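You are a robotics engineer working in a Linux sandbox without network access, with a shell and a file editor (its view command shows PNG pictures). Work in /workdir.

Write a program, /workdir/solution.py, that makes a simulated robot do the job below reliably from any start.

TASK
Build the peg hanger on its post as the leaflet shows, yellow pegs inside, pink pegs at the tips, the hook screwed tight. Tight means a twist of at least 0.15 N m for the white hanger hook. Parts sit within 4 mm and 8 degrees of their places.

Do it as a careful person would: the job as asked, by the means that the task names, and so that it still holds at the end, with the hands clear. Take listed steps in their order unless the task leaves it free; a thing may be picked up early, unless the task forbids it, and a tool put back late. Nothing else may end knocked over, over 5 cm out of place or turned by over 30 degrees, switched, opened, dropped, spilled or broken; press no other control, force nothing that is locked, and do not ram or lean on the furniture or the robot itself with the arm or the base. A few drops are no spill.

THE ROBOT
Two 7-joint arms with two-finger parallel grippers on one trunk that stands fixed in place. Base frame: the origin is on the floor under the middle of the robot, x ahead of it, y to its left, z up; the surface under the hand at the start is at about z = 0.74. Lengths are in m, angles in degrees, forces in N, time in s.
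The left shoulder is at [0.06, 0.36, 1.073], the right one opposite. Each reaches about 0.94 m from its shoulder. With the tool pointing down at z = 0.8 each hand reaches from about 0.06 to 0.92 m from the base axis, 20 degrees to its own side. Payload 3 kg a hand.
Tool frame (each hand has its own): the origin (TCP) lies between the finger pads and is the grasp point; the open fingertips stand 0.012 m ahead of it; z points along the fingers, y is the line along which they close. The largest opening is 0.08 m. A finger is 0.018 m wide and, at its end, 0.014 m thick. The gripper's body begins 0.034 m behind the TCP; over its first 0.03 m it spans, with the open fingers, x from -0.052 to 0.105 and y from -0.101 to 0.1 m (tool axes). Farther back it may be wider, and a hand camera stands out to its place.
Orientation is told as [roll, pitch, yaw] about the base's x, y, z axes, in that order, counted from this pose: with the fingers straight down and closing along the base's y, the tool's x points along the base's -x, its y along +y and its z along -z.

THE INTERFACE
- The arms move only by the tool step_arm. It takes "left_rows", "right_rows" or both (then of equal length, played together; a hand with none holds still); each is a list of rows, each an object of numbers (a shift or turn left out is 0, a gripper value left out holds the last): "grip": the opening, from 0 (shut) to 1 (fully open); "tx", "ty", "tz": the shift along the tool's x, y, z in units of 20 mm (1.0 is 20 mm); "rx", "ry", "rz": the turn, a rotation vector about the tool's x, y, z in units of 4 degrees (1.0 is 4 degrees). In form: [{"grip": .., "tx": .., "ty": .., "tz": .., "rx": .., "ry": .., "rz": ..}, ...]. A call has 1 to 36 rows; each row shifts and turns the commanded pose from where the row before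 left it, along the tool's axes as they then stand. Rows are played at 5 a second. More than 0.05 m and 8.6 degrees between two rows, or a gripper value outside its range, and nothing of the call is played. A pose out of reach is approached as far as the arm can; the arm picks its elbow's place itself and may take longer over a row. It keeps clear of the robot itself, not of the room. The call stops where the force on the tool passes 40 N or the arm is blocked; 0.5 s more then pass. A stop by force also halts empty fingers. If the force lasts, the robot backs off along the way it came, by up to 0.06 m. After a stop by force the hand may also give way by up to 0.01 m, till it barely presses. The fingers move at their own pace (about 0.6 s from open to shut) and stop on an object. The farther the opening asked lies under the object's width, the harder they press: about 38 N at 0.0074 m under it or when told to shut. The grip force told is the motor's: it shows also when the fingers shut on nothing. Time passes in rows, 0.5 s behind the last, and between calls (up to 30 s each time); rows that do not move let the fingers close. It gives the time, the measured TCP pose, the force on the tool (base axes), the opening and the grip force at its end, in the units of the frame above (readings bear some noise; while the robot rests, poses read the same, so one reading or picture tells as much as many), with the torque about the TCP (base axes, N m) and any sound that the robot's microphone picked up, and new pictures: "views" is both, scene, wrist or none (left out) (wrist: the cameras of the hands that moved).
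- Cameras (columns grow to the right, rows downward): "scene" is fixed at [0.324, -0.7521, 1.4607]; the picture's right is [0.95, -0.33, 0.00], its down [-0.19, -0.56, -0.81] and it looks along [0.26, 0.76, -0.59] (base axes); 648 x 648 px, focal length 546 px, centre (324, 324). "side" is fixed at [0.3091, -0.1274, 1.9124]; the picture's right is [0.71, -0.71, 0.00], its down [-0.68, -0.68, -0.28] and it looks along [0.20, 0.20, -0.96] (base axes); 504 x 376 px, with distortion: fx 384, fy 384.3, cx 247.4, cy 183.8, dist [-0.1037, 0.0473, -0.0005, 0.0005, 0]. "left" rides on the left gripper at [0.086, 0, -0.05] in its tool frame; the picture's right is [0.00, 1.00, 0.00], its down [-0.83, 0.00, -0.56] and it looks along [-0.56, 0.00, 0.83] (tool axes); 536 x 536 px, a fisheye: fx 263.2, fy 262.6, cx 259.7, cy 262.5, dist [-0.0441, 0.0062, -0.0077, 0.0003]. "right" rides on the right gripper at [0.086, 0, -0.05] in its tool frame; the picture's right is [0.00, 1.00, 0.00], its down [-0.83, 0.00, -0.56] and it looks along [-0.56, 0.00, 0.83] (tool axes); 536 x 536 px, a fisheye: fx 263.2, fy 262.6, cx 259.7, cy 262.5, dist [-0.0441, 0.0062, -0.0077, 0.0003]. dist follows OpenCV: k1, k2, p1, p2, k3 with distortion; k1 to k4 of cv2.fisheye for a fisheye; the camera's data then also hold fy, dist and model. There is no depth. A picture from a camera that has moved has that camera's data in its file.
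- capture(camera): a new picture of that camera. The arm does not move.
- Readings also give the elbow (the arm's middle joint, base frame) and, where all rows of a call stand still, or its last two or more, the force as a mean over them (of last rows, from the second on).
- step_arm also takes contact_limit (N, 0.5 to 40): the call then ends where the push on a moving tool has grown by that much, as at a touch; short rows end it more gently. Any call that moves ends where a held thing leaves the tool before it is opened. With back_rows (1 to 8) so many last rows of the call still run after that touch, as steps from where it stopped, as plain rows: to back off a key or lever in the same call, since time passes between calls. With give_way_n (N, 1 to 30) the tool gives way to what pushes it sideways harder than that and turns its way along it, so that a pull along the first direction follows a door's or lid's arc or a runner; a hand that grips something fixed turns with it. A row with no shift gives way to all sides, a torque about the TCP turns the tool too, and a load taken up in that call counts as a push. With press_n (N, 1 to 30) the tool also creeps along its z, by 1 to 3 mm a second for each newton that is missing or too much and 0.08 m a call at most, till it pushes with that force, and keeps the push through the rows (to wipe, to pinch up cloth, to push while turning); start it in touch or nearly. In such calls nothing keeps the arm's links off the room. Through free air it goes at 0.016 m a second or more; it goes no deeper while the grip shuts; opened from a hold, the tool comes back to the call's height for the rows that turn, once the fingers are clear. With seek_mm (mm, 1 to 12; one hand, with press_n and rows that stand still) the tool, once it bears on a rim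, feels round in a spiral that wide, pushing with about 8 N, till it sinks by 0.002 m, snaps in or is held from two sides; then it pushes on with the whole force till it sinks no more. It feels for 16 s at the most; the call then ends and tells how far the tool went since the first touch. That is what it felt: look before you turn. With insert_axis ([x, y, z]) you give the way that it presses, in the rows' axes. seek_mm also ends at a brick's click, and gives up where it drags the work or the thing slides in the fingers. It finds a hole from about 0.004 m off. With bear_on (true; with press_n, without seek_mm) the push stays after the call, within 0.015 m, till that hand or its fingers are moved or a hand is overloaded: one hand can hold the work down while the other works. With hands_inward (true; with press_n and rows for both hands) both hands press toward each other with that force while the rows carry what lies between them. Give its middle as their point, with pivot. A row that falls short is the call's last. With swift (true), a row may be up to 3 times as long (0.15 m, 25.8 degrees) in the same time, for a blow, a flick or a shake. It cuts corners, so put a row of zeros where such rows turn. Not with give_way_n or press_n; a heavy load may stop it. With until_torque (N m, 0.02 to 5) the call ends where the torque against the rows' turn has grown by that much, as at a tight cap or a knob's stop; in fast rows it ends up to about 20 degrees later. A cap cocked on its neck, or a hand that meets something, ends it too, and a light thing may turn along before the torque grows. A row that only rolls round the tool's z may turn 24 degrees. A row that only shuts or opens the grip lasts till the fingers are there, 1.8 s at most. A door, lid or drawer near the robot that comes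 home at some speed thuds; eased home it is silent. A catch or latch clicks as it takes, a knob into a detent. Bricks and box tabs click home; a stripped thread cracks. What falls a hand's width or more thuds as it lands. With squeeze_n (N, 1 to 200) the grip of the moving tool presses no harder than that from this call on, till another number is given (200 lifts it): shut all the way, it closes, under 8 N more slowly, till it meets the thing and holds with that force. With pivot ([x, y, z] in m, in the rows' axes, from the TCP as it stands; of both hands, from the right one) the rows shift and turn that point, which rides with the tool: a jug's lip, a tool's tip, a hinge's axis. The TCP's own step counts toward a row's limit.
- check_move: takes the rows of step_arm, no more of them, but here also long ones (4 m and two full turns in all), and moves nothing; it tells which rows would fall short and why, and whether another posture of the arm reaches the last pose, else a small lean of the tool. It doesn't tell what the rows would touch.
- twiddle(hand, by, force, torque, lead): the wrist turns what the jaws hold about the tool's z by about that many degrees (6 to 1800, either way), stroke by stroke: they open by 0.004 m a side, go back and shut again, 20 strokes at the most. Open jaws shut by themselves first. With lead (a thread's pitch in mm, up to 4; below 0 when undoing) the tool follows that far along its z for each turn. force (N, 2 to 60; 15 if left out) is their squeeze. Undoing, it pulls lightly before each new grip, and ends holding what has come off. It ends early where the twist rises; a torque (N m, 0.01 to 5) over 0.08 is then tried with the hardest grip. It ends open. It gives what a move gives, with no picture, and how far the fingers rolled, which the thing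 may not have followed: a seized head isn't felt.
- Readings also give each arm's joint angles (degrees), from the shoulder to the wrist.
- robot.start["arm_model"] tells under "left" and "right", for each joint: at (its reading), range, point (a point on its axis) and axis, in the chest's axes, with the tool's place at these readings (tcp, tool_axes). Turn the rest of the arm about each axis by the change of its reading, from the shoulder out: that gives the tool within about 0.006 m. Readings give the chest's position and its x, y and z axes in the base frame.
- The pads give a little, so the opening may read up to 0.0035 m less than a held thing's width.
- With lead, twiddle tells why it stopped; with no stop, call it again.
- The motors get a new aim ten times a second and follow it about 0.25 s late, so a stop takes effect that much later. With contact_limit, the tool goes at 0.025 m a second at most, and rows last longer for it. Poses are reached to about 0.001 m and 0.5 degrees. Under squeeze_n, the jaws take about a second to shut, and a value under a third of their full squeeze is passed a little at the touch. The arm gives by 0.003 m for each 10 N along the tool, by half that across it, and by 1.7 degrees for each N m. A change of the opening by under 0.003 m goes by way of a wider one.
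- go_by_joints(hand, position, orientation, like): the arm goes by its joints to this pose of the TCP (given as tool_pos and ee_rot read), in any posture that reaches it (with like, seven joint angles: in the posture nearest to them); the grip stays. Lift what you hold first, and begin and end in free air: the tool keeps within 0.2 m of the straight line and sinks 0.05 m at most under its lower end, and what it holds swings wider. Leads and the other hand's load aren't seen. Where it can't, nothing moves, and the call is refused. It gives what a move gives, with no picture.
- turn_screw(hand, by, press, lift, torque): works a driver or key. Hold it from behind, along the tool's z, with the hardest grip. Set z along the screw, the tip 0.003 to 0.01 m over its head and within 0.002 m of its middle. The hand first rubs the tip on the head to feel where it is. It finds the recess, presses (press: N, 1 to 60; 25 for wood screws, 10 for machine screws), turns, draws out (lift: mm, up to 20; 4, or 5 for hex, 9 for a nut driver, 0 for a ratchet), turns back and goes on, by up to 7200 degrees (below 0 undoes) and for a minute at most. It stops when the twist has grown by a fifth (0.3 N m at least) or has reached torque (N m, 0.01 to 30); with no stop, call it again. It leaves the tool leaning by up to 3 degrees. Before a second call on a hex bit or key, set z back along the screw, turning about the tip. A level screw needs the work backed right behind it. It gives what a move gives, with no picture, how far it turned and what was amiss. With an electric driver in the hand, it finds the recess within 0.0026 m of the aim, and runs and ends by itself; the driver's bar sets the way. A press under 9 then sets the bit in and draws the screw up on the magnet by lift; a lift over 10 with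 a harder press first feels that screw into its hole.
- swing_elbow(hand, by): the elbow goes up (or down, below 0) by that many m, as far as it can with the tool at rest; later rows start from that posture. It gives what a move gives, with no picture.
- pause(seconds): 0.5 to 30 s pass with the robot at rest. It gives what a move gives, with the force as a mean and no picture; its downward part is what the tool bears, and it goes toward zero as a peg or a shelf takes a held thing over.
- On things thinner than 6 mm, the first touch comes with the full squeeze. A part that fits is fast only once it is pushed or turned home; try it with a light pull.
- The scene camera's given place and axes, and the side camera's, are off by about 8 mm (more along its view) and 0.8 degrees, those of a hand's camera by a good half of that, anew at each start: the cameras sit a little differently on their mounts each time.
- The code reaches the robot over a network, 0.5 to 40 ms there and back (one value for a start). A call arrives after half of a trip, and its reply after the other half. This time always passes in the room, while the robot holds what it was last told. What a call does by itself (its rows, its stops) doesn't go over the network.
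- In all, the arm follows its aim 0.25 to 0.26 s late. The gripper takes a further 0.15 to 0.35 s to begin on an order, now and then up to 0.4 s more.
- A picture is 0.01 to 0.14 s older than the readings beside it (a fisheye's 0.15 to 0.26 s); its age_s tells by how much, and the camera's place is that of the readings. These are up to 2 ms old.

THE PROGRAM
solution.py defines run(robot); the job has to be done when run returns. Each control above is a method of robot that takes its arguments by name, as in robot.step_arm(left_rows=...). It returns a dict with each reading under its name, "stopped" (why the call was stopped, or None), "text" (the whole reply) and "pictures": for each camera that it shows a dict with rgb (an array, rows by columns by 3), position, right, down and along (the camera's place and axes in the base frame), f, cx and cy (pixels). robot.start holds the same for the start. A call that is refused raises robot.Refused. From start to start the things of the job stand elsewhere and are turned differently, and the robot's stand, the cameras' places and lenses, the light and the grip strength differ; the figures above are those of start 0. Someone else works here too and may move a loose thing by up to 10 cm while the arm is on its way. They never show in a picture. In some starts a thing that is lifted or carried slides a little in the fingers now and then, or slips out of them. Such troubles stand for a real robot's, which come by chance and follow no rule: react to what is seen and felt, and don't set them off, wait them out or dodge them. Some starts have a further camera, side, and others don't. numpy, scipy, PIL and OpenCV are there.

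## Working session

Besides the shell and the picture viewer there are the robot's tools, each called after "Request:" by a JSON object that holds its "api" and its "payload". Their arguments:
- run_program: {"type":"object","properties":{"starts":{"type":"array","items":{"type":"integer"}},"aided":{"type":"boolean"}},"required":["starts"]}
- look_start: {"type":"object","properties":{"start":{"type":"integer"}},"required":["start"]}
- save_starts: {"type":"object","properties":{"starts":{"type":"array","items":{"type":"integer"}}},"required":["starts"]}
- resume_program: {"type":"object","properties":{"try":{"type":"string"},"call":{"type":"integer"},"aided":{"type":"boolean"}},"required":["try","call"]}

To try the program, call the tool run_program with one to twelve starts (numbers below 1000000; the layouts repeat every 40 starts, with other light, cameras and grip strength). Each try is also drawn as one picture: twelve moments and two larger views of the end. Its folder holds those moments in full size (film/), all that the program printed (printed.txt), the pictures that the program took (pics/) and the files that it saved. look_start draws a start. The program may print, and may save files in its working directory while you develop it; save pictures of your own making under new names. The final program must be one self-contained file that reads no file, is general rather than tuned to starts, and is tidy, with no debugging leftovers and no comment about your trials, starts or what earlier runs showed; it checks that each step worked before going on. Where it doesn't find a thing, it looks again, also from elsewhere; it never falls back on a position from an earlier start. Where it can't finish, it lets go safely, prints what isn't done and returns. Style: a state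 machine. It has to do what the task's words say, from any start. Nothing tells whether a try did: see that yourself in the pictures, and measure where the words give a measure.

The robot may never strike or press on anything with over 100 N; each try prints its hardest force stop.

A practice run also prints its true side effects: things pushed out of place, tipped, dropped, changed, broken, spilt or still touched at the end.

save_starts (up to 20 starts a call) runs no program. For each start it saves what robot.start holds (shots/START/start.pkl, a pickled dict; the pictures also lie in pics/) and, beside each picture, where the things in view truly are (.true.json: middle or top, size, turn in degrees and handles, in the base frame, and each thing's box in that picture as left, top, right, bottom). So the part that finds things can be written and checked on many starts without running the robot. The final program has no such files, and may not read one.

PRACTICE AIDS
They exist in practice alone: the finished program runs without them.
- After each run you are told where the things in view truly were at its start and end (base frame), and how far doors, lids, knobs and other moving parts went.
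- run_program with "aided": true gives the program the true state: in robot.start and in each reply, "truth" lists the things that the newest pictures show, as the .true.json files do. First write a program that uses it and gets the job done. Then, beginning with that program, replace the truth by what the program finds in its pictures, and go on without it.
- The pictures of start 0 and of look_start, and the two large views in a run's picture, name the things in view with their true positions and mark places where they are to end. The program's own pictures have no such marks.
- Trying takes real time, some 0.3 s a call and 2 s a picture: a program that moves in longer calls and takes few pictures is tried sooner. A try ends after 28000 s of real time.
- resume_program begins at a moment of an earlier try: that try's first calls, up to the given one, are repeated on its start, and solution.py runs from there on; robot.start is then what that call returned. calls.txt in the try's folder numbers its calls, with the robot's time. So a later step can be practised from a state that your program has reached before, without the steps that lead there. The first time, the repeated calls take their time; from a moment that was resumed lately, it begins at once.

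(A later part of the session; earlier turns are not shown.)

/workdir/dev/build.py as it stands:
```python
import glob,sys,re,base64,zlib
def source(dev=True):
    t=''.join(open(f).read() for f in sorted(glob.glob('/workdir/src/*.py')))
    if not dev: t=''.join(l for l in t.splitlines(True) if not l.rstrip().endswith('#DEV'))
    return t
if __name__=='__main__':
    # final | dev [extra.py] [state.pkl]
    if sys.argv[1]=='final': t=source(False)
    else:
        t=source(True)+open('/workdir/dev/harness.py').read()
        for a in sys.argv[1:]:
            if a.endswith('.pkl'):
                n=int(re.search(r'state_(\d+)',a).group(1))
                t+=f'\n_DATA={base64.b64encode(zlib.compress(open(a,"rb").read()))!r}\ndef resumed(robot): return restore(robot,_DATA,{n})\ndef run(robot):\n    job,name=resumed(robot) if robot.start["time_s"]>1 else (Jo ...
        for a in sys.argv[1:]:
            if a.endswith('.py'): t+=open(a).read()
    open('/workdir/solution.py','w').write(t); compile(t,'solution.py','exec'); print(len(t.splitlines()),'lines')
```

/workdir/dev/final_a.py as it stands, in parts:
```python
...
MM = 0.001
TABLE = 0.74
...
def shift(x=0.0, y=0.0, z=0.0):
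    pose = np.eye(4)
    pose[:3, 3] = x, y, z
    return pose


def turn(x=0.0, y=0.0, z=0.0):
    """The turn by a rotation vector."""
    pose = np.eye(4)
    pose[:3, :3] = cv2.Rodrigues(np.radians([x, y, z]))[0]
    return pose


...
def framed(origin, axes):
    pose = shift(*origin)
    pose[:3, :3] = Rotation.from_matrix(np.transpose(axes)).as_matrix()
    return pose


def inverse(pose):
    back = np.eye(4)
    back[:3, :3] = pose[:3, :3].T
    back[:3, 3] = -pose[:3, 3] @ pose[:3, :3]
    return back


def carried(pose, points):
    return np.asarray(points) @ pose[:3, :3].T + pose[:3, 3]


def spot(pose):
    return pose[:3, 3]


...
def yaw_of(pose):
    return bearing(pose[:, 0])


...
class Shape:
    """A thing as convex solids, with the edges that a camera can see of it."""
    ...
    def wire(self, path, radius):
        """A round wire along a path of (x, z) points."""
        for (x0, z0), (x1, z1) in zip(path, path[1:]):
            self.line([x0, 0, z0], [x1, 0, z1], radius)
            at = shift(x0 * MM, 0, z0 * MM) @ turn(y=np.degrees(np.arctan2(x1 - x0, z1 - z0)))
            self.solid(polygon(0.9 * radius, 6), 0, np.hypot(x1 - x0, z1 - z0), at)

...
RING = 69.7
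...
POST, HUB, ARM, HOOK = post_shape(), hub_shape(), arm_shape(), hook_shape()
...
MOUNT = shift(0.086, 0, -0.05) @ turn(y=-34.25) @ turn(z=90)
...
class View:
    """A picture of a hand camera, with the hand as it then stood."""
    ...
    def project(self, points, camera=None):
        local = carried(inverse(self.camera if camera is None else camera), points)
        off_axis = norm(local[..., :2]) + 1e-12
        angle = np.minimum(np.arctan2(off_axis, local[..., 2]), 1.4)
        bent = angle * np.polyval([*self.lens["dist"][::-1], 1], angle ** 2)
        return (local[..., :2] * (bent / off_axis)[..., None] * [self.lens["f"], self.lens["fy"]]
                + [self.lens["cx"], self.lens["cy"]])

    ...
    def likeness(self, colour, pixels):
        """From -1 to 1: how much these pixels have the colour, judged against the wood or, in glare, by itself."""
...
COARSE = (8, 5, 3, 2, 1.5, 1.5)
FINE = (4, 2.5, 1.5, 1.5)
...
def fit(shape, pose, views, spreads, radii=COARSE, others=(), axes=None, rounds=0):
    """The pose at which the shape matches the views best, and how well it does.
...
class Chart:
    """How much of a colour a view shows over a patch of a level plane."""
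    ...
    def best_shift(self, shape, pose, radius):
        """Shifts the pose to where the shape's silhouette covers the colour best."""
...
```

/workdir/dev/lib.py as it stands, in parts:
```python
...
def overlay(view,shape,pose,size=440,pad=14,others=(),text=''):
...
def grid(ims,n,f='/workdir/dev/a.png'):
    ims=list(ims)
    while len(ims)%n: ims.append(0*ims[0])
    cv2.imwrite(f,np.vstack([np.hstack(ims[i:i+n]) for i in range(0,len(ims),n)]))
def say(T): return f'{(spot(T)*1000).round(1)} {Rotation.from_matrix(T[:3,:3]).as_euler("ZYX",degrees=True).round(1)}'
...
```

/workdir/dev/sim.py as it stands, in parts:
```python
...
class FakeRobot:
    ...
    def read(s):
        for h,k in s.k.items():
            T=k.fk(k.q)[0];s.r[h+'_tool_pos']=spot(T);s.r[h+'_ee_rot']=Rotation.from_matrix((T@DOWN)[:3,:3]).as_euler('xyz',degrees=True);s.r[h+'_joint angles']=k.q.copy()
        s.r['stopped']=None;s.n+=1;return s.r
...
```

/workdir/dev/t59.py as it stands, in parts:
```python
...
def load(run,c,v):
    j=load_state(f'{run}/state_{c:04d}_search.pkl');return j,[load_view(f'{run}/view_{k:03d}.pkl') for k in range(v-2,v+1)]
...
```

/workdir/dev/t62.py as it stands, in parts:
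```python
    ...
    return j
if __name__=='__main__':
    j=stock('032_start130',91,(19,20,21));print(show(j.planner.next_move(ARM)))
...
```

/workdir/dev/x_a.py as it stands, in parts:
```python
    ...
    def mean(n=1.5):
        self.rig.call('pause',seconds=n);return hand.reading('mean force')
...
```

View /workdir/dev/a.png

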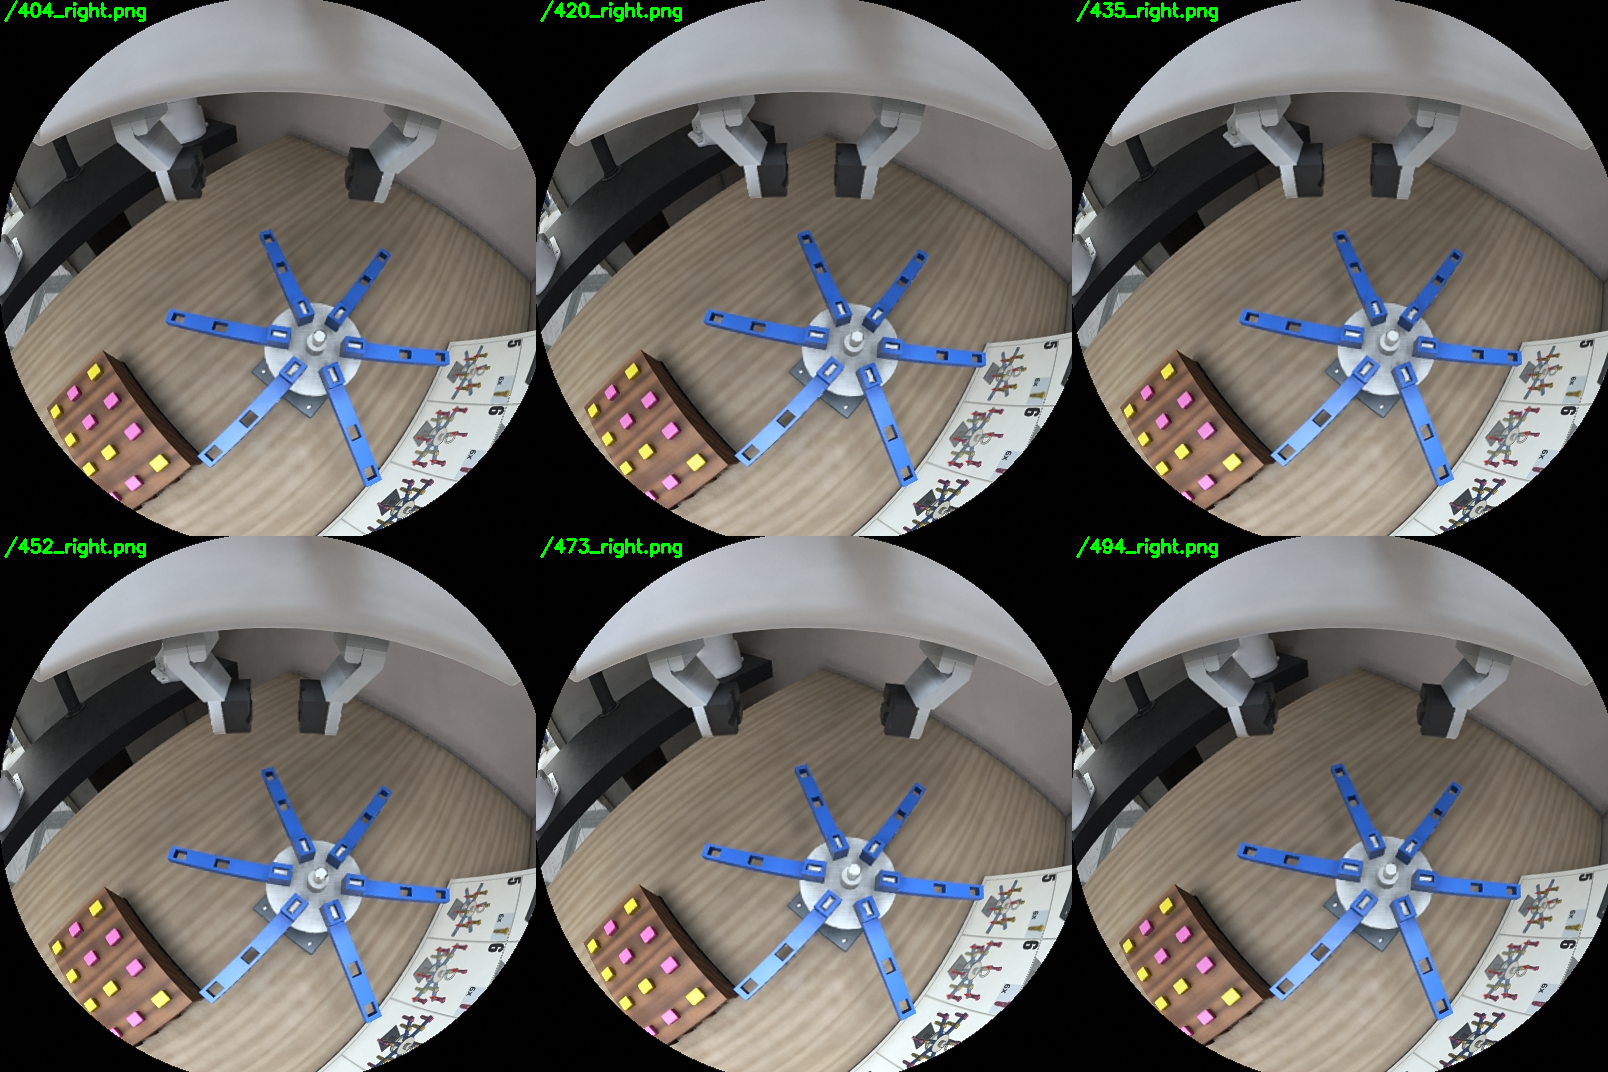

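```bash
cd /workdir; python - <<'E'
import json,glob,cv2,numpy as np
ims=[]
for n in (303,324,340,354,407,439,497,423):
    f=f'runs/038_start29/pics/{n}_right.png'
    j=json.load(open(f.replace('.png','.json')))
    print(f[-14:],np.round(np.array(j['position'])*1000),np.round(j['along'],2))
    im=cv2.imread(f)[::-1,::-1][60:400,100:440].copy();cv2.putText(im,f[-14:],(4,16),0,.6,(0,255,0),2);ims.append(im)
cv2.imwrite('dev/a.png',np.vstack([np.hstack(ims[:4]),np.hstack(ims[4:8])]))
E
```

```text
/303_right.png [ 907. -367.  953.] [-0.21  0.13 -0.97]
/324_right.png [ 768. -280.  894.] [ 0.68 -0.43 -0.59]
/340_right.png [ 902. -370.  951.] [-0.2   0.15 -0.97]
/354_right.png [ 770. -276.  894.] [ 0.66 -0.47 -0.59]
/407_right.png [ 897. -377.  950.] [-0.19  0.15 -0.97]
/439_right.png [ 872. -356.  966.] [ 0.08 -0.06 -1.  ]
/497_right.png [ 897. -382.  952.] [-0.19  0.16 -0.97]
/423_right.png [ 770. -279.  893.] [ 0.65 -0.49 -0.59]
```

View /workdir/dev/a.png

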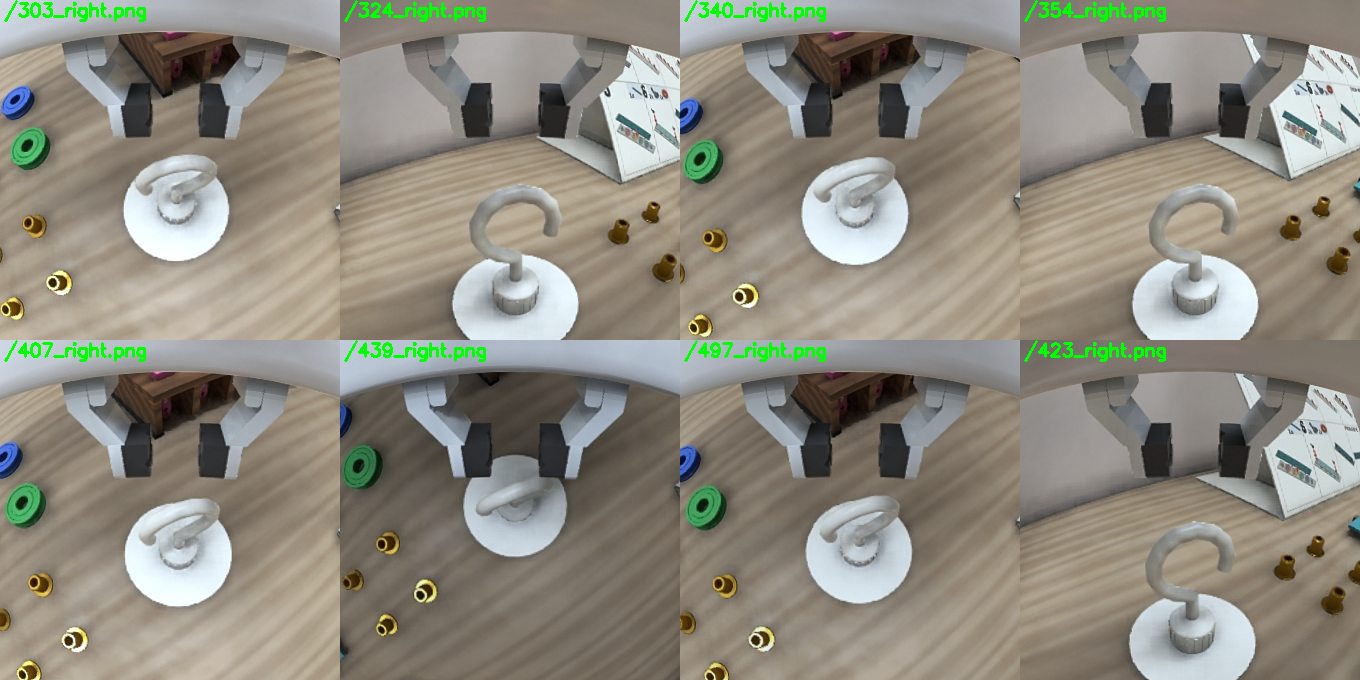

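```bash
cd /workdir; cat src/30_vision.py
```

```text
# ---------------------------------------------------------------- pictures

MOUNT = shift(0.086, 0, -0.05) @ turn(y=-34.25) @ turn(z=90)


def gripper_shape(width):
    """The fingers and the body of a gripper, in the tool's frame."""
    shape = Shape("gripper", None)
    shape.solid(oblong(46, 206), -60, -34)
    for side in (-1, 1):
        for inner, outer, back, front in ((0, 14, -6, 12), (2, 20, -14, -6), (6, 26, -34, -14)):
            middle = side * (width / MM + inner + outer) / 2
            shape.solid(oblong(19 if front > 0 else 22, outer - inner, 0, middle), back, front)
    return shape


def ramp(value, middle, half):
    return np.clip((value - middle) / half, -1, 1)


class View:
    """A picture of a hand camera, with the hand as it then stood."""

    def __init__(self, picture, hand):
        self.lens = {key: picture[key] for key in ("f", "fy", "cx", "cy", "dist")}
        self.image = picture["rgb"].astype(np.float32)
        self.hand, self.tool = hand, hand.pose
        self.gripper = Part(gripper_shape(hand.width), hand.pose)
        logs = np.log(cv2.GaussianBlur(self.image, (0, 0), 0.7) + 6)
        self.tone = np.dstack([logs[..., 1], logs[..., 0] - logs[..., 1], logs[..., 2] - logs[..., 1]])
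        self.wood = self.table_tone()

    @property
    def camera(self):
        return self.tool @ self.hand.mount

    def project(self, points, camera=None):
        local = carried(inverse(self.camera if camera is None else camera), points)
        off_axis = norm(local[..., :2]) + 1e-12
        angle = np.minimum(np.arctan2(off_axis, local[..., 2]), 1.4)
        bent = angle * np.polyval([*self.lens["dist"][::-1], 1], angle ** 2)
        return (local[..., :2] * (bent / off_axis)[..., None] * [self.lens["f"], self.lens["fy"]]
                + [self.lens["cx"], self.lens["cy"]])

    def shows(self, points, camera=None):
        """Which points lie in the picture and are not behind the gripper."""
        camera = self.camera if camera is None else camera
        inside = norm(self.project(points, camera) - [self.lens["cx"], self.lens["cy"]]) < 0.95 * self.lens["f"]
        inside[inside] = ~self.gripper.hides(points[inside], spot(camera), 1.2 * MM)
        return inside

    def table_tone(self):
        """Brightness, redness and blueness of the wood that the picture shows."""
        points = np.mgrid[0.34:0.9:0.015, -0.45:0.5:0.015, TABLE:TABLE:1j].reshape(3, -1).T
        points = points[self.shows(points)]
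        points = points[np.argsort(norm(points - spot(self.camera)))[:1200]]
        tones = sample(self.tone, self.project(points)[None])[0]
        if self.hand.wood is None:
            return np.median(tones, 0)
        alike = tones[norm(tones[:, 1:] - self.hand.wood[1:]) < 0.12]
        return np.median(alike, 0) if len(alike) > 60 else self.hand.wood

    def likeness(self, colour, pixels):
        """From -1 to 1: how much these pixels have the colour, judged against the wood or, in glare, by itself."""
        tone = sample(self.tone, pixels)
        light, red, blue = np.moveaxis(tone - self.wood, -1, 0)
        bright, rosy, cool = np.moveaxis(tone, -1, 0)
        tests = [
            ("blue", [ramp(blue - red, 0.72, 0.2), ramp(-red, 0.2, 0.1)]),
            ("grey", [ramp(blue - red - 0.25 * light, 0.32, 0.1), ramp(red - blue, -0.95, 0.15)]),
            ("white", [ramp(light + 0.7 * (blue - red), 0.3, 0.2), ramp(red - blue, -0.55, 0.1),
                       ramp(-red, 0.03, 0.05), ramp(blue, -0.05, 0.08)]),
            ("yellow", [ramp(-blue - 2 * red, 0.24, 0.1), ramp(-blue, -0.1, 0.06), ramp(red, -0.4, 0.1)]),
            ("pink", [ramp(blue + red, 0.45, 0.15), ramp(red, 0.1, 0.1), ramp(blue, 0.15, 0.1)]),
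            ("pink", [ramp(bright + rosy, 5.5, 0.04), ramp(rosy, 0.1, 0.06), ramp(cool, 0.08, 0.06)]),
        ]
        return np.max([np.min(ramps, 0) for name, ramps in tests if name in colour], 0)

    def edges_near(self, pixels, normals, radius, colour):
        """For each pixel, the offset along its normal to the best edge and that edge's strength.

        An edge of a brightly coloured thing must have that colour on one side.
        """
        steps = np.arange(-radius - 2, radius + 2.01, 0.5)
        lines = pixels[:, None] + steps[:, None] * normals[:, None]
        along = normals[:, None, ::-1] * [1, -1]
        profile = sum(sample(self.image, lines + k * along, cv2.INTER_CUBIC) for k in (-1, 0, 1)) / 3
        slope = 2 * norm(gaussian_filter1d(profile, 1.2, axis=1, order=1))
        inner, reach = slope[:, 1:-1], steps[1:-1] / radius
        peaks = (inner > slope[:, 2:]) & (inner >= slope[:, :-2]) & (abs(reach) <= 1)
        if colour in ("blue", "yellow", "pink"):
            peaks &= maximum_filter1d(self.likeness(colour, lines), 9, axis=1)[:, 1:-1] > -0.5
        merit = peaks * np.sqrt(inner) * np.exp(-reach ** 2)
        best, rows = merit.argmax(1) + 1, np.arange(len(pixels))
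        before, top, after = (slope[rows, best + k] for k in (-1, 0, 1))
        offsets = steps[best] + 0.25 * (before - after) / np.minimum(before - 2 * top + after, -1e-6)
        return offsets, top * peaks.any(1)


def sample(image, pixels, how=cv2.INTER_LINEAR):
    return cv2.remap(image, np.ascontiguousarray(pixels, np.float32), None, how)


# ---------------------------------------------------------------- fitting outlines

COARSE = (8, 5, 3, 2, 1.5, 1.5)
FINE = (4, 2.5, 1.5, 1.5)


def align(shape, views, locate, spreads, radii, others=(), start=0.0):
    """Fits a shape's edges to the views.

    locate(values, view) gives the camera's and the shape's pose; spreads tells how far
    each value may stray from zero. Returns the values and the share of edges that match.
    """
    spreads = np.array(spreads, float)
    free = np.flatnonzero(spreads)
    values, prior = np.zeros(len(spreads)) + start, np.diag(spreads[free] ** -2)
    for radius in radii:
        terms = [edge_terms(shape, view, locate, values, free, radius, others) for view in views]
        slopes, offsets, weights = (np.concatenate(column) for column in zip(*terms))
        if np.count_nonzero(weights) < 8:
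            return values, 0.0
        step = np.zeros(len(free))
        for _ in range(8):
            misses = offsets - slopes @ step
            trust = weights / (1 + (misses / max(radius / 4, 0.35)) ** 2)
            step = np.linalg.solve(slopes.T @ (slopes * trust[:, None]) + prior,
                                   slopes.T @ (trust * offsets) - prior @ values[free])
        values[free] += step
    return values, np.sum((weights > 0) & (abs(misses) < 0.7)) / (len(weights) + 4)


def edge_terms(shape, view, locate, values, free, radius, others):
    camera, pose = locate(values, view)
    eye = carried(inverse(pose), spot(camera))
    points, ways = shape.outline(eye)
    seen = ~shape.hides(points, eye, -0.15 * MM) & view.shows(carried(pose, points), camera)
    for other in others:
        seen[seen] = ~other.hides(carried(pose, points[seen]), spot(camera), 0.0)
    if not seen.any():
        return np.zeros((0, len(free))), np.zeros(0), np.zeros(0)
    points, ways = points[seen], ways[seen]
    pixels = view.project(carried(pose, points), camera)
    normals = unit(view.project(carried(pose, points + 1e-4 * ways), camera) - pixels)[:, ::-1] * [-1, 1]
    offsets, strengths = view.edges_near(pixels, normals, radius, shape.colour)
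    slopes = []
    for probe in 0.01 * np.eye(len(values))[free]:
        camera, pose = locate(values + probe, view)
        slopes.append(((view.project(carried(pose, points), camera) - pixels) * normals).sum(1) / 0.01)
    return np.transpose(slopes), offsets, (strengths > 4) * np.minimum(strengths / 20, 1)


def fit(shape, pose, views, spreads, radii=COARSE, others=(), axes=None, rounds=0):
    """The pose at which the shape matches the views best, and how well it does.

    The spreads (mm and degrees) count along the given axes, else along the shape's own.
    In each further round the fit starts anew from poses around the best one so far.
    """
    axes = pose if axes is None else axes
    relative, spreads = inverse(axes) @ pose, np.array(spreads, float)

    def attempt(start):
        values, match = align(shape, views, lambda values, view: (view.camera, nudged(axes, values) @ relative),
                              spreads, radii, others, start)
        return match - 0.012 * np.sum((values / (spreads + 1e-9)) ** 2), match, values

    best, steps = attempt(0.0), np.diag(1.3 * spreads)[spreads >= 1.5]
    for _ in range(rounds):
        rival = max((attempt(best[2] + step) for step in np.r_[steps, -steps, np.zeros((1, 6))]), key=first)
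        if rival[0] < best[0] + 0.02:
            break
        best = rival
    return nudged(axes, best[2]) @ relative, best[1]


def calibrate(hand, post, views):
    """Sets how the hand's camera sits; returns the post's pose and how well all views agree.

    A post that stands square to the robot, as far as the views can tell, is taken to be square.
    """
    sightings = []
    for view in views:
        chart = Chart(view, POST.colour, spot(post)[:2] - 0.2, spot(post)[:2] + 0.2, TABLE, ())
        pose, match = fit(POST, chart.best_shift(POST, post, 0.03)[1], [view], (5, 5, 6, 0, 0, 2))
        if match > LIKELY:
            sightings.append((view, carried(inverse(view.camera) @ pose, POST.middle)))
    if len(sightings) < 3:
        return post, 0.0
    skew = wrapped(yaw_of(post), 90)
    square = abs(skew) < 3.5
    post = post @ turn(z=-skew * square)
    spreads = np.array([5, 5, 5, 0.5, 0.5, 0.5, 10, 10, 1e-3, 1e-3, 1e-3, 1e-3 if square else 1])

    def locate(values, view):
        return view.tool @ nudged(MOUNT, values[:6]), nudged(post, values[6:])

    def misses(values):
        places = [(carried(camera, point), carried(pose, POST.middle))
                  for view, point in sightings for camera, pose in [locate(values, view)]]
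        return np.r_[np.diff(places, axis=1).ravel() / MM, values / spreads]

    rough = least_squares(misses, np.zeros(12), loss="soft_l1").x
    fine, match = align(POST, views, lambda values, view: locate(rough + values, view), spreads, COARSE[1:])
    hand.mount = nudged(MOUNT, (rough + fine)[:6])
    log("calib", hand.side, len(sightings), rough.round(2), (rough + fine).round(2), round(match, 2))  #DEV
    return nudged(post, (rough + fine)[6:]), match


# ---------------------------------------------------------------- searching

ON_TABLE = (5, 5, 0, 0, 0, 6)
ANYHOW = (5, 5, 5, 10, 10, 10)


class Chart:
    """How much of a colour a view shows over a patch of a level plane."""

    def __init__(self, view, colour, low, high, level, others, cell=2 * MM):
        self.low, self.level, self.cell, self.eye = np.array(low), level, cell, spot(view.camera)
        counts = np.ceil((np.array(high) - low) / cell / 3).astype(int) * 3
        self.points = np.dstack([*np.indices(counts) * cell + self.low[:, None, None], np.full(counts, level)])
        coarse = self.points[1::3, 1::3].reshape(-1, 3) + [0, 0, 3 * MM]
        seen = view.shows(coarse)
        for other in others:
            seen[seen] = ~other.hides(coarse[seen], self.eye, MM)
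        self.seen = np.kron(seen.reshape(counts // 3), np.ones((3, 3), bool))
        self.values = np.float32(self.seen * (view.likeness(colour, view.project(self.points)) + 1) / 2)

    def shadow(self, shape, pose):
        """The corners of each solid as the eye sees them on the plane, in cells."""
        polygons = []
        for corners in shape.corners:
            rays = carried(pose, corners) - self.eye
            ground = self.eye[:2] + rays[:, :2] * (self.level - self.eye[2]) / np.minimum(rays[:, 2:], -0.02)
            polygons.append((ground - self.low) / self.cell)
        return polygons

    def best_shift(self, shape, pose, radius):
        """Shifts the pose to where the shape's silhouette covers the colour best."""
        polygons, slack, band = self.shadow(shape, pose), int(radius / self.cell), 4
        corner = np.floor(np.concatenate(polygons).min(0)).astype(int) - band - 1
        size = np.ceil(np.concatenate(polygons).max(0)).astype(int) + band + 2 - corner
        if size.max() > 300:
            return 0.0, pose
        inside = painted([polygon - corner for polygon in polygons], size)
        around = cv2.dilate(inside, np.ones((2 * band + 1,) * 2)) - inside
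        crop = np.float32([[1, 0, slack - corner[1]], [0, 1, slack - corner[0]]])
        window = cv2.warpAffine(self.values, crop, tuple(int(n) for n in size[::-1] + 2 * slack))
        scores = cv2.matchTemplate(window, inside / inside.sum() - around / around.sum(), cv2.TM_CCORR)
        cells = np.subtract(np.unravel_index(scores.argmax(), scores.shape), slack)
        nearer = (self.eye[2] - carried(pose, shape.middle)[2]) / (self.eye[2] - self.level)
        return scores.max(), shift(*cells * self.cell * nearer) @ pose

    def erase(self, shape, pose):
        self.values *= 1 - cv2.dilate(painted(self.shadow(shape, pose), self.values.shape), np.ones((5, 5)))


def painted(polygons, size):
    image = np.zeros(size, np.uint8)
    for points in polygons:
        cv2.fillConvexPoly(image, cv2.convexHull(np.int32(points[:, ::-1] * 16)), 1, shift=4)
    return np.float32(image)


def search(view, shape, low, high, others=(), rests=(EYE,), level=TABLE, most=1):
    """Finds things of this shape in an area; returns their merits and poses, the best first."""
    chart = Chart(view, shape.colour, np.subtract(low, 0.08), np.add(high, 0.08), level, others)
    extent = np.ptp(shape.cloud, axis=0)
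    scale = np.sqrt(np.prod(np.sort(extent)[1:])) / 3.5 / chart.cell
    allowed = np.float32(((chart.points[..., :2] > low) & (chart.points[..., :2] < high)).all(-1))
    found = []
    for _ in range(most + 3):
        blobs = cv2.GaussianBlur(chart.values, (0, 0), scale) - cv2.GaussianBlur(chart.values, (0, 0), 2 * scale)
        row, column = np.unravel_index((blobs * allowed).argmax(), blobs.shape)
        if (blobs * allowed).max() < 0.03 or sum(merit > SURE for merit, _ in found) >= most:
            break
        merit, pose = best_pose(view, chart, shape, chart.points[row, column], rests, others)
        cv2.circle(allowed, (int(column), int(row)), int(2 * scale), 0, -1)
        if merit > LIKELY:
            chart.erase(shape, pose)
            found.append((merit, pose))
    return sorted(found, key=lambda item: -item[0])[:most]


def best_pose(view, chart, shape, seed, rests, others):
    """Tries the shape in every rest and heading near a seed point."""
    step = 6 if np.ptp(shape.cloud[:, 0]) > 0.12 else 15
    radius = max(0.05, np.ptp(shape.cloud[:, 1]) - 0.02)
    seed = seed + (chart.eye - seed) * shape.middle[2] / (chart.eye[2] - seed[2])
    guesses = []
    for rest in rests:
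        centred = shift(*-carried(rest, shape.middle)[:2]) @ rest
        for yaw in range(0, shape.period if lean_of(rest) < 1 else 360, step):
            guesses.append(chart.best_shift(shape, shift(*seed[:2], chart.level) @ turn(z=yaw) @ centred, radius))
    guesses.sort(key=lambda guess: -guess[0])
    tried, best = [], (0.0, None)
    for score, guess in guesses:
        if len(tried) == 2 + 2 * len(rests) or score < max(0.2, 0.7 * guesses[0][0]):
            break
        if all(apart(guess, other)[1] > 14 for other in tried):
            tried.append(guess)
            best = max(best, appraise(shape, guess, [view], [chart], ON_TABLE, others), key=first)
    return best


def appraise(shape, guess, views, charts, spreads, others, rounds=0):
    """Fits a guess; returns its merit, by edges and by colour, and the pose."""
    middle = carried(guess, shape.middle)
    near = [other for other in others if norm(other.middle - middle) < 0.3]
    pose, match = fit(shape, guess, views, spreads, COARSE[not rounds:], near, shift(*middle), rounds)
    return match * (0.5 + 0.5 * np.median([chart.best_shift(shape, pose, 0)[0] for chart in charts])), pose


SURE, LIKELY = 0.5, 0.25


class Hull:
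    """The cells of the space over a place that several views show in a colour that nothing known explains."""

    CELL, COUNTS = 4 * MM, (110, 110, 36)

    def __init__(self, views, colour, place, things):
        self.low = np.array([*place[:2] - np.multiply(self.COUNTS[:2], self.CELL / 2), TABLE + self.CELL / 2])
        points = (np.indices(self.COUNTS, np.float32).reshape(3, -1).T * self.CELL + self.low)
        votes = np.array([self.votes(view, colour, points, things) for view in views])
        likely = np.flatnonzero((votes > 0).sum(0) >= 1)
        for view, cast in zip(views, votes):
            seen = view.shows(points[likely])
            for thing in things:
                seen[seen] = ~thing.hides(points[likely[seen]], spot(view.camera), MM)
            cast[likely[~seen]] = 0
        self.score = gaussian_filter(votes.sum(0).reshape(self.COUNTS), 0.7, mode="nearest")
        self.solid = (((votes > 0).sum(0) >= 2) & (votes.min(0) > -0.5)).reshape(self.COUNTS)

    @staticmethod
    def votes(view, colour, points, things):
        likeness = view.likeness(colour, np.dstack(np.indices(view.image.shape[:2])[::-1]))
        known = [view.project(carried(thing.pose, corners))[:, ::-1]
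                 for thing in things if thing.shape.colour == colour for corners in thing.shape.corners]
        likeness[cv2.dilate(painted(known, likeness.shape), np.ones((7, 7))) > 0] = 0
        return sample(np.float32(likeness), view.project(points).reshape(Hull.COUNTS[0], -1, 2)).ravel()

    def lumps(self, most):
        """The cells of the largest lumps."""
        labels = label(gaussian_filter(np.float32(self.solid), 1.5) > 0.04)[0] * self.solid
        sizes = np.bincount(labels.ravel())[1:]
        return [np.argwhere(labels == index + 1) * self.CELL + self.low
                for index in np.argsort(-sizes)[:most] if sizes[index] > 12]

    def guesses(self, shape, lump, count):
        """Different poses in which the shape lies well within the colour around a lump."""
        cloud = shape.cloud[::len(shape.cloud) // 50 + 1] - shape.cloud.mean(0)
        turns = Rotation.random(5000, random_state=0).as_matrix()
        turned = np.einsum("rij,pj->rpi", turns, cloud)
        best, places = np.full(len(turns), -np.inf), np.zeros((len(turns), 3))
        for step in itertools.product((-6, 0, 6), (-6, 0, 6), (-16, -8, 0)):
            middles = np.tile(lump.mean(0) + np.multiply(step, MM), (len(turns), 1))
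            middles[:, 2] = np.maximum(middles[:, 2], TABLE - 2 * MM - turned[..., 2].min(1))
            cells = np.rint((turned + middles[:, None] - self.low) / self.CELL).astype(int)
            scores = self.score[tuple(np.clip(cells, 0, np.subtract(self.COUNTS, 1)).T)].mean(0)
            places[scores > best], best = middles[scores > best], np.maximum(best, scores)
        poses = []
        for index in np.argsort(-best)[:300]:
            pose = framed(places[index], turns[index].T) @ shift(*-shape.cloud.mean(0))
            alike = [pose @ turn(z=yaw) for yaw in range(0, 360, shape.period)]
            if len(poses) < count and all(apart(twin, other)[1] > 28 for twin in alike for other in poses):
                poses.append(pose)
        return poses


def laid_down(shape, pose, levels):
    """The poses near this one in which the shape rests on a plane at one of the levels."""
    middle, poses = carried(pose, shape.middle), []
    for rest, level in itertools.product(shape.rests, levels):
        righting = swing(pose[:3, :3] @ rest[2, :3], [0, 0, 1])
        height = level + carried(rest, shape.middle)[2]
        if lean_of(righting) < 35 and abs(height - middle[2]) < 0.015:
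            poses.append(shift(*middle[:2], height) @ righting @ shift(*-middle) @ pose)
    return poses


def search_around(views, shape, place, things, levels):
    """Finds things of this shape near a place, however they lie; returns merits and poses.

    A pose that rests on one of the levels is preferred to one that leans on something.
    """
    low, high = place[:2] - 0.2, place[:2] + 0.2
    charts = [[Chart(view, shape.colour, low - 0.15, high + 0.15, level, things) for view in views] for level in levels]

    def charts_under(pose):
        return charts[np.searchsorted(levels[1:], carried(pose, shape.cloud)[:, 2].max())]

    def cover(pose):
        return sum(chart.best_shift(shape, pose, 0)[0] for chart in charts_under(pose))

    def judged(pose, spreads, rounds=0):
        return appraise(shape, pose, views, charts_under(pose), spreads, things, rounds)

    rests = [rest for rest in shape.rests
             if (bearing(rest[2]) + 1) % 360 < shape.period or abs(rest[2, 2]) > 0.99]
    resting = [pose for view in views for level in levels[:2]
               for _, pose in search(view, shape, low, high, things, rests, level)]
    hull, leaning = Hull(views, shape.colour, place, things), []
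    for lump in hull.lumps(2):
        guesses = sorted(hull.guesses(shape, lump, 40), key=cover)[-12:]
        fits = sorted((judged(pose, ANYHOW) for pose in guesses), key=first)
        resting += [pose for _, near in fits[-3:] for pose in laid_down(shape, near, levels)]
        leaning += fits[-3:]
    found = sorted((judged(pose, ON_TABLE) for pose in resting), key=first)
    leaning += [judged(judged(pose, ANYHOW)[1], ANYHOW) for _, pose in found[-2:]]
    if max(found + leaning, key=first, default=[0.0])[0] < SURE:
        leaning += [judged(pose, ANYHOW, 3) for _, pose in sorted(leaning, key=first)[-4:]]
    found += [(0.85 * merit, pose) for merit, pose in leaning]
    log("  around", shape.name, [(round(float(m), 2), (spot(P) / MM).round().tolist()) for m, P in sorted(found, key=first)[:-3:-1]])  #DEV
    return found
```

```bash
cd /workdir; grep -n "def hook_shape" -A22 src/20_shapes.py; grep -n "^class Shape" -A75 src/20_shapes.py; grep -n "^class Part" -A40 src/20_shapes.py; cat runs/038_start29/pics/303_right.json | tr -d '\n ' | cut -c1-900
```

```text
199:def hook_shape():
200-    shape = Shape("hook", "white")
201-    shape.cylinder(45, 0, 4.4)
202-    shape.cylinder(15, 4.4, 24.3)
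203-    arc = np.radians(np.linspace(-15, 235, 21))
204-    shape.wire(np.c_[20.7 * np.cos(arc), RING + 20.7 * np.sin(arc)], 4.35)
205-    shape.wire([[0, 24.3], [0, 38]], 4.35)
206-    return shape
207-
208-
209-def peg_shape(colour):
210-    """The origin is under the head; the shank, with its window and its pivot, points down."""
211-    shape = Shape(colour + " peg", colour, 180, 1.5)
212-    shape.prism(oblong(20.2, 14), 0.4, 9.6)
213-    shape.solid(oblong(12.6, 8.5), -47, 0.4)
214-    shape.solid(oblong(8.4, 8.5), -PEG_DEPTH, -47)
215-    shape.rim(oblong(8.4, 8.5), -PEG_DEPTH)
216-    flank = (6.9, 0), (6.9, -14.3), (6.33, -33.6), (6.55, -46.8), (4.2, -PEG_DEPTH)
217-    for (side, y), ((x0, z0), (x1, z1)) in itertools.product(oblong(2, 8.5), zip(flank, flank[1:])):
218-        shape.line([side * x0, y, z0], [side * x1, y, z1])
219-    for y in (-4.25, 4.25):
220-        shape.line([-3.8, y, -14.3], [3.8, y, -14.3])
221-        for x, z in polygon(1, 8):
5:class Shape:
6-    """A thing as convex solids, with the edges that a camera can see of it."""
7-
8-    def __init__(self, name, colour, period=360, spacing=3.0):
9-        self.name, self.colour, self.period, self.spacing = name, colour, period, spacing
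10-        self.edges = np.zeros((0, 7))
11-        self.cloud = np.zeros((0, 3))
12-        self.solids, self.corners = [], []
13-
14-    def line(self, start, end, radius=0.0):
15-        """Samples of a straight edge or, with a radius, of the axis of a rod."""
16-        start, end = np.array(start, float), np.array(end, float)
17-        length = norm(end - start)
18-        count = int(np.clip(length / self.spacing, 1, 20))
19-        margin = min(1.5, length / 4)
20-        along = margin + (np.arange(count) + 0.5) / count * (length - 2 * margin)
21-        way = unit(end - start)
22-        self.samples(start + along[:, None] * way, np.tile(way, (count, 1)), radius)
23-
24-    def samples(self, points, ways, radius=0.0):
25-        rows = np.c_[points * MM, ways, np.full(len(points), radius * MM)]
26-        self.edges = np.r_[self.edges, rows]
27-
28-    def rim(self, outline, z):
29-        for start, end in zip(outline, np.roll(outline, 1, 0)):
30-            self.line([*start, z], [*end, z])
31-
32-    def solid(self, outline, bottom, top, at=EYE):
33-        """An upright prism over a counterclockwise outline."""
34-        sides = np.roll(outline, -1, 0) - outline
35-        flat = unit(np.c_[sides[:, 1], -sides[:, 0], np.zeros(len(sides))])
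36-        normals = np.r_[flat, [[0, 0, 1], [0, 0, -1]]] @ at[:3, :3].T
37-        depths = np.r_[(flat[:, :2] * outline).sum(1), top, -bottom] * MM + normals @ spot(at)
38-        corners = carried(at, stacked(outline, [bottom, top]) * MM)
39-        self.corners.append(corners)
40-        self.solids.append((normals, depths, corners.mean(0), norm(corners - corners.mean(0)).max()))
41-        ring = np.concatenate([np.linspace(start, start + side, int(norm(side) // 7) + 1, False)
42-                               for start, side in zip(outline, sides)])
43-        middle = outline.mean(0)
44-        scales = np.linspace(0, 1, int(norm(outline - middle).min() // 9) + 1, False)[1:]
45-        lid = [middle[None]] + [middle + (ring[::round(1.6 / scale)] - middle) * scale for scale in scales]
46-        levels = np.linspace(bottom, top, int((top - bottom) // 12) + 2)
47-        faces = [bottom, top] if len(outline) > 12 else [top]
48-        points = np.r_[stacked(ring, levels), stacked(np.concatenate(lid), faces)]
49-        self.cloud = np.r_[self.cloud, carried(at, points * MM)]
50-
51-    def prism(self, outline, bottom, top):
52-        self.rim(outline, bottom)
53-        self.rim(outline, top)
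54-        for corner in outline:
55-            self.line([*corner, bottom], [*corner, top])
56-        self.solid(outline, bottom, top)
57-
58-    def cylinder(self, radius, bottom, top):
59-        circle = polygon(radius, int(12 + 1.2 * radius))
60-        ways = unit(np.c_[-circle[:, 1], circle[:, 0], np.zeros(len(circle))])
61-        for z in (bottom, top):
62-            self.samples(stacked(circle, [z]), ways)
63-        if top - bottom > 6:
64-            self.line([0, 0, bottom], [0, 0, top], radius)
65-        self.solid(polygon(radius, 32 if radius > 20 else 12), bottom, top)
66-
67-    def wire(self, path, radius):
68-        """A round wire along a path of (x, z) points."""
69-        for (x0, z0), (x1, z1) in zip(path, path[1:]):
70-            self.line([x0, 0, z0], [x1, 0, z1], radius)
71-            at = shift(x0 * MM, 0, z0 * MM) @ turn(y=np.degrees(np.arctan2(x1 - x0, z1 - z0)))
72-            self.solid(polygon(0.9 * radius, 6), 0, np.hypot(x1 - x0, z1 - z0), at)
73-
74-    def add(self, other, at):
75-        """Takes in another shape that stands at a pose; its edges only if it has the same colour."""
76-        self.cloud = np.r_[self.cloud, carried(at, other.cloud)]
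77-        self.corners += [carried(at, corners) for corners in other.corners]
78-        for normals, depths, middle, size in other.solids:
79-            turned = normals @ at[:3, :3].T
80-            self.solids.append((turned, depths + turned @ spot(at), carried(at, middle), size))
269:class Part:
270-    """A thing where it is believed to be, and the seat that it is in, if any."""
271-
272-    def __init__(self, shape, pose, seat=None):
273-        self.shape, self.pose, self.seat = shape, pose, seat
274-
275-    @property
276-    def middle(self):
277-        return carried(self.pose, self.shape.middle)
278-
279-    @property
280-    def lengthwise(self):
281-        return self.pose[:3, np.ptp(self.shape.cloud, axis=0).argmax()]
282-
283-    def points(self):
284-        return carried(self.pose, self.shape.cloud)
285-
286-    def hides(self, points, eye, skin):
287-        back = inverse(self.pose)
288-        return self.shape.hides(carried(back, points), carried(back, eye), skin)
{"position":[0.907,-0.3667,0.953],"right":[-0.5139,-0.8579,-0.0018],"down":[-0.8311,0.4974,0.2489],"along":[-0.2126,0.1293,-0.9685],"f":263.2,"cx":259.7,"cy":262.5,"fy":262.6,"dist":[-0.0441,0.0062,-0.0077,0.0003],"model":"fisheye","age_s":0.236}
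```

```bash
cd /workdir; export OMP_NUM_THREADS=1 OPENBLAS_NUM_THREADS=1; cat > dev/t70.py <<'E'
exec(open('/workdir/dev/lib.py').read())
def pic_view(f,width=0.02):
    j=json.load(open(f.replace('.png','.json')));j['rgb']=cv2.imread(f)[:,:,::-1].copy()
    cam=framed(j['position'],[j['right'],j['down'],j['along']])
    hand=types.SimpleNamespace(pose=cam@inverse(MOUNT),width=width,mount=MOUNT,wood=None,side='right')
    return View(j,hand)
if __name__=='__main__':
  for n in (303,324,439):
    v=pic_view(f'runs/038_start29/pics/{n}_right.png')
    tcp=spot(v.tool)
    ch=Chart(v,'white',tcp[:2]-.25,tcp[:2]+.25,TABLE,())
    g=ch.best_shift(HOOK,shift(*tcp[:2],TABLE),0.04)[1]
    g,m=fit(HOOK,g,[v],(5,5,4,1,1,6),COARSE,(),None,3)
    t=time.time();r=[fit(HOOK,g@turn(z=y),[v],(3,3,.4,0,0,6),COARSE,(),shift(*spot(g))) for y in range(0,360,20)]
    print(n,say(g),round(time.time()-t,2),[(round(yaw_of(p)),round(m,2)) for p,m in r])
E
python dev/t70.py
```

```text
303 [ 856.1 -335.4  735.3] [-1.6  0.1  0.5] 0.48 [(-3, np.float64(0.68)), (21, np.float64(0.66)), (37, np.float64(0.66)), (70, np.float64(0.74)), (72, np.float64(0.77)), (98, np.float64(0.65)), (118, np.float64(0.69)), (139, np.float64(0.62)), (160, np.float64(0.63)), (179, np.float64(0.68)), (-163, np.float64(0.67)), (-144, np.float64(0.67)), (-110, np.float64(0.74)), (-108, np.float64(0.77)), (-81, np.float64(0.66)), (-62, np.float64(0.69)), (-42, np.float64(0.64)), (-23, np.float64(0.64))]
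324 [ 860.2 -337.2  735.4] [-2.6  0.  -0.1] 0.45 [(-3, np.float64(0.73)), (23, np.float64(0.67)), (40, np.float64(0.71)), (64, np.float64(0.7)), (74, np.float64(0.76)), (93, np.float64(0.68)), (115, np.float64(0.7)), (129, np.float64(0.7)), (159, np.float64(0.67)), (178, np.float64(0.71)), (-165, np.float64(0.69)), (-143, np.float64(0.71)), (-113, np.float64(0.72)), (-108, np.float64(0.74)), (-92, np.float64(0.73)), (-62, np.float64(0.73)), (-48, np.float64(0.72)), (-21, np.float64(0.69))]
439 [ 856.5 -344.3  734.9] [0.1 0.8 0.6] 0.54 [(0, np.float64(0.71)), (19, np.float64(0.69)), (38, np.float64(0.75)), (65, np.float64(0.77)), (71, np.float64(0.75)), (102, np.float64(0.71)), (116, np.float64(0.64)), (142, np.float64(0.63)), (163, np.float64(0.64)), (-179, np.float64(0.73)), (-159, np.float64(0.72)), (-142, np.float64(0.73)), (-115, np.float64(0.77)), (-107, np.float64(0.75)), (-79, np.float64(0.7)), (-64, np.float64(0.63)), (-39, np.float64(0.61)), (-20, np.float64(0.66))]
```

```bash
cd /workdir; export OMP_NUM_THREADS=1 OPENBLAS_NUM_THREADS=1; cat > dev/t71.py <<'E'
exec(open('/workdir/dev/t70.py').read().split("if __name__")[0])
W=Shape('ring','white');arc=np.radians(np.linspace(-15,235,21));path=np.c_[20.7*np.cos(arc),RING+20.7*np.sin(arc)];W.wire(path,4.35)
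ims=[]
for n in (303,324,439,387,476):
    v=pic_view(f'runs/038_start29/pics/{n}_right.png',0.02 if n not in(387,476) else .061)
    tcp=spot(v.tool)
    ch=Chart(v,'white',tcp[:2]-.25,tcp[:2]+.25,TABLE,())
    g=ch.best_shift(HOOK,shift(*tcp[:2],TABLE),0.04)[1]
    g,m=fit(HOOK,g,[v],(5,5,4,1,1,6),COARSE,(),None,3)
    r=[fit(W,g@turn(z=y),[v],(1,1,1,0,0,6),FINE,(),shift(*spot(g))) for y in range(0,360,15)]
    pts=np.c_[path[:,0],0*arc,path[:,1]]*MM
    print(n,say(g),' '.join(f'{yaw_of(p):.0f}:{m:.2f}/{v.likeness("white",v.project(carried(p,pts))[None]).mean():.1f}' for p,m in r))
    p=max(r,key=lambda i:i[1])[0];ims.append(overlay(v,HOOK,p,300))
grid(ims,5)
E
python dev/t71.py
```

```text
303 [ 856.1 -335.4  735.3] [-1.6  0.1  0.5] -2:0.28/0.0 17:0.35/0.2 26:0.33/0.2 46:0.27/0.4 66:0.36/0.4 71:0.71/0.4 84:0.28/0.3 103:0.38/0.6 120:0.17/0.4 133:0.25/0.3 146:0.12/0.1 164:0.19/0.0 178:0.28/0.0 -163:0.22/0.1 -153:0.24/0.1 -136:0.20/0.4 -118:0.37/0.3 -109:0.79/0.3 -95:0.33/0.3 -77:0.31/0.6 -60:0.25/0.3 -48:0.27/0.3 -33:0.26/0.1 -15:0.24/-0.0
324 [ 860.2 -337.2  735.4] [-2.6  0.  -0.1] -2:0.39/0.1 9:0.36/-0.1 31:0.27/-0.5 47:0.41/-0.6 69:0.61/-0.3 72:0.64/-0.4 80:0.41/-0.4 100:0.34/-0.5 116:0.25/-0.3 129:0.17/-0.2 145:0.00/-0.2 163:0.21/-0.1 177:0.30/-0.2 -167:0.20/-0.4 -149:0.32/-0.5 -133:0.32/-0.5 -110:0.66/-0.3 -107:0.70/-0.3 -106:0.66/-0.2 -77:0.25/-0.3 -65:0.30/-0.1 -51:0.28/0.1 -34:0.23/-0.2 -15:0.21/0.2
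439 [ 856.5 -344.3  734.9] [0.1 0.8 0.6] -0:0.00/0.9 15:0.20/0.9 29:0.21/0.8 42:0.19/0.8 64:0.38/0.6 74:0.51/0.7 90:0.23/0.7 105:0.21/0.9 119:0.16/1.0 135:0.12/1.0 150:0.15/1.0 166:0.19/1.0 -178:0.29/1.0 -167:0.29/0.9 -149:0.24/0.8 -134:0.30/0.6 -116:0.49/0.4 -106:0.50/0.6 -89:0.34/0.7 -77:0.24/0.9 -61:0.11/0.9 -44:0.00/0.9 -29:0.10/0.9 -13:0.16/1.0
387 [ 857.  -337.9  736. ] [3.8 0.3 0.5] 7:0.27/-0.4 22:0.18/0.1 34:0.29/0.5 46:0.35/0.8 65:0.39/0.4 74:0.44/0.5 95:0.39/0.1 108:0.36/-0.1 121:0.20/-0.1 139:0.30/-0.2 153:0.25/-0.4 165:0.14/-0.4 -175:0.27/-0.2 -161:0.30/0.1 -145:0.15/0.5 -134:0.29/0.6 -116:0.26/0.4 -106:0.52/0.5 -86:0.34/-0.0 -71:0.30/-0.2 -56:0.27/-0.2 -41:0.11/-0.3 -26:0.18/-0.4 -11:0.32/-0.4
476 [ 858.7 -339.9  737.1] [-1.3  0.3  0.7] -1:0.20/0.2 13:0.30/0.5 29:0.34/0.4 45:0.42/0.2 58:0.33/0.2 73:0.48/0.2 89:0.27/0.3 103:0.39/0.4 116:0.18/0.2 133:0.20/0.0 149:0.27/0.1 164:0.27/0.1 177:0.30/0.3 -165:0.32/0.6 -152:0.36/0.3 -135:0.33/0.0 -123:0.30/0.0 -107:0.61/0.3 -91:0.30/0.4 -76:0.36/0.3 -63:0.39/0.0 -51:0.27/0.1 -32:0.32/0.2 -15:0.34/0.1
```

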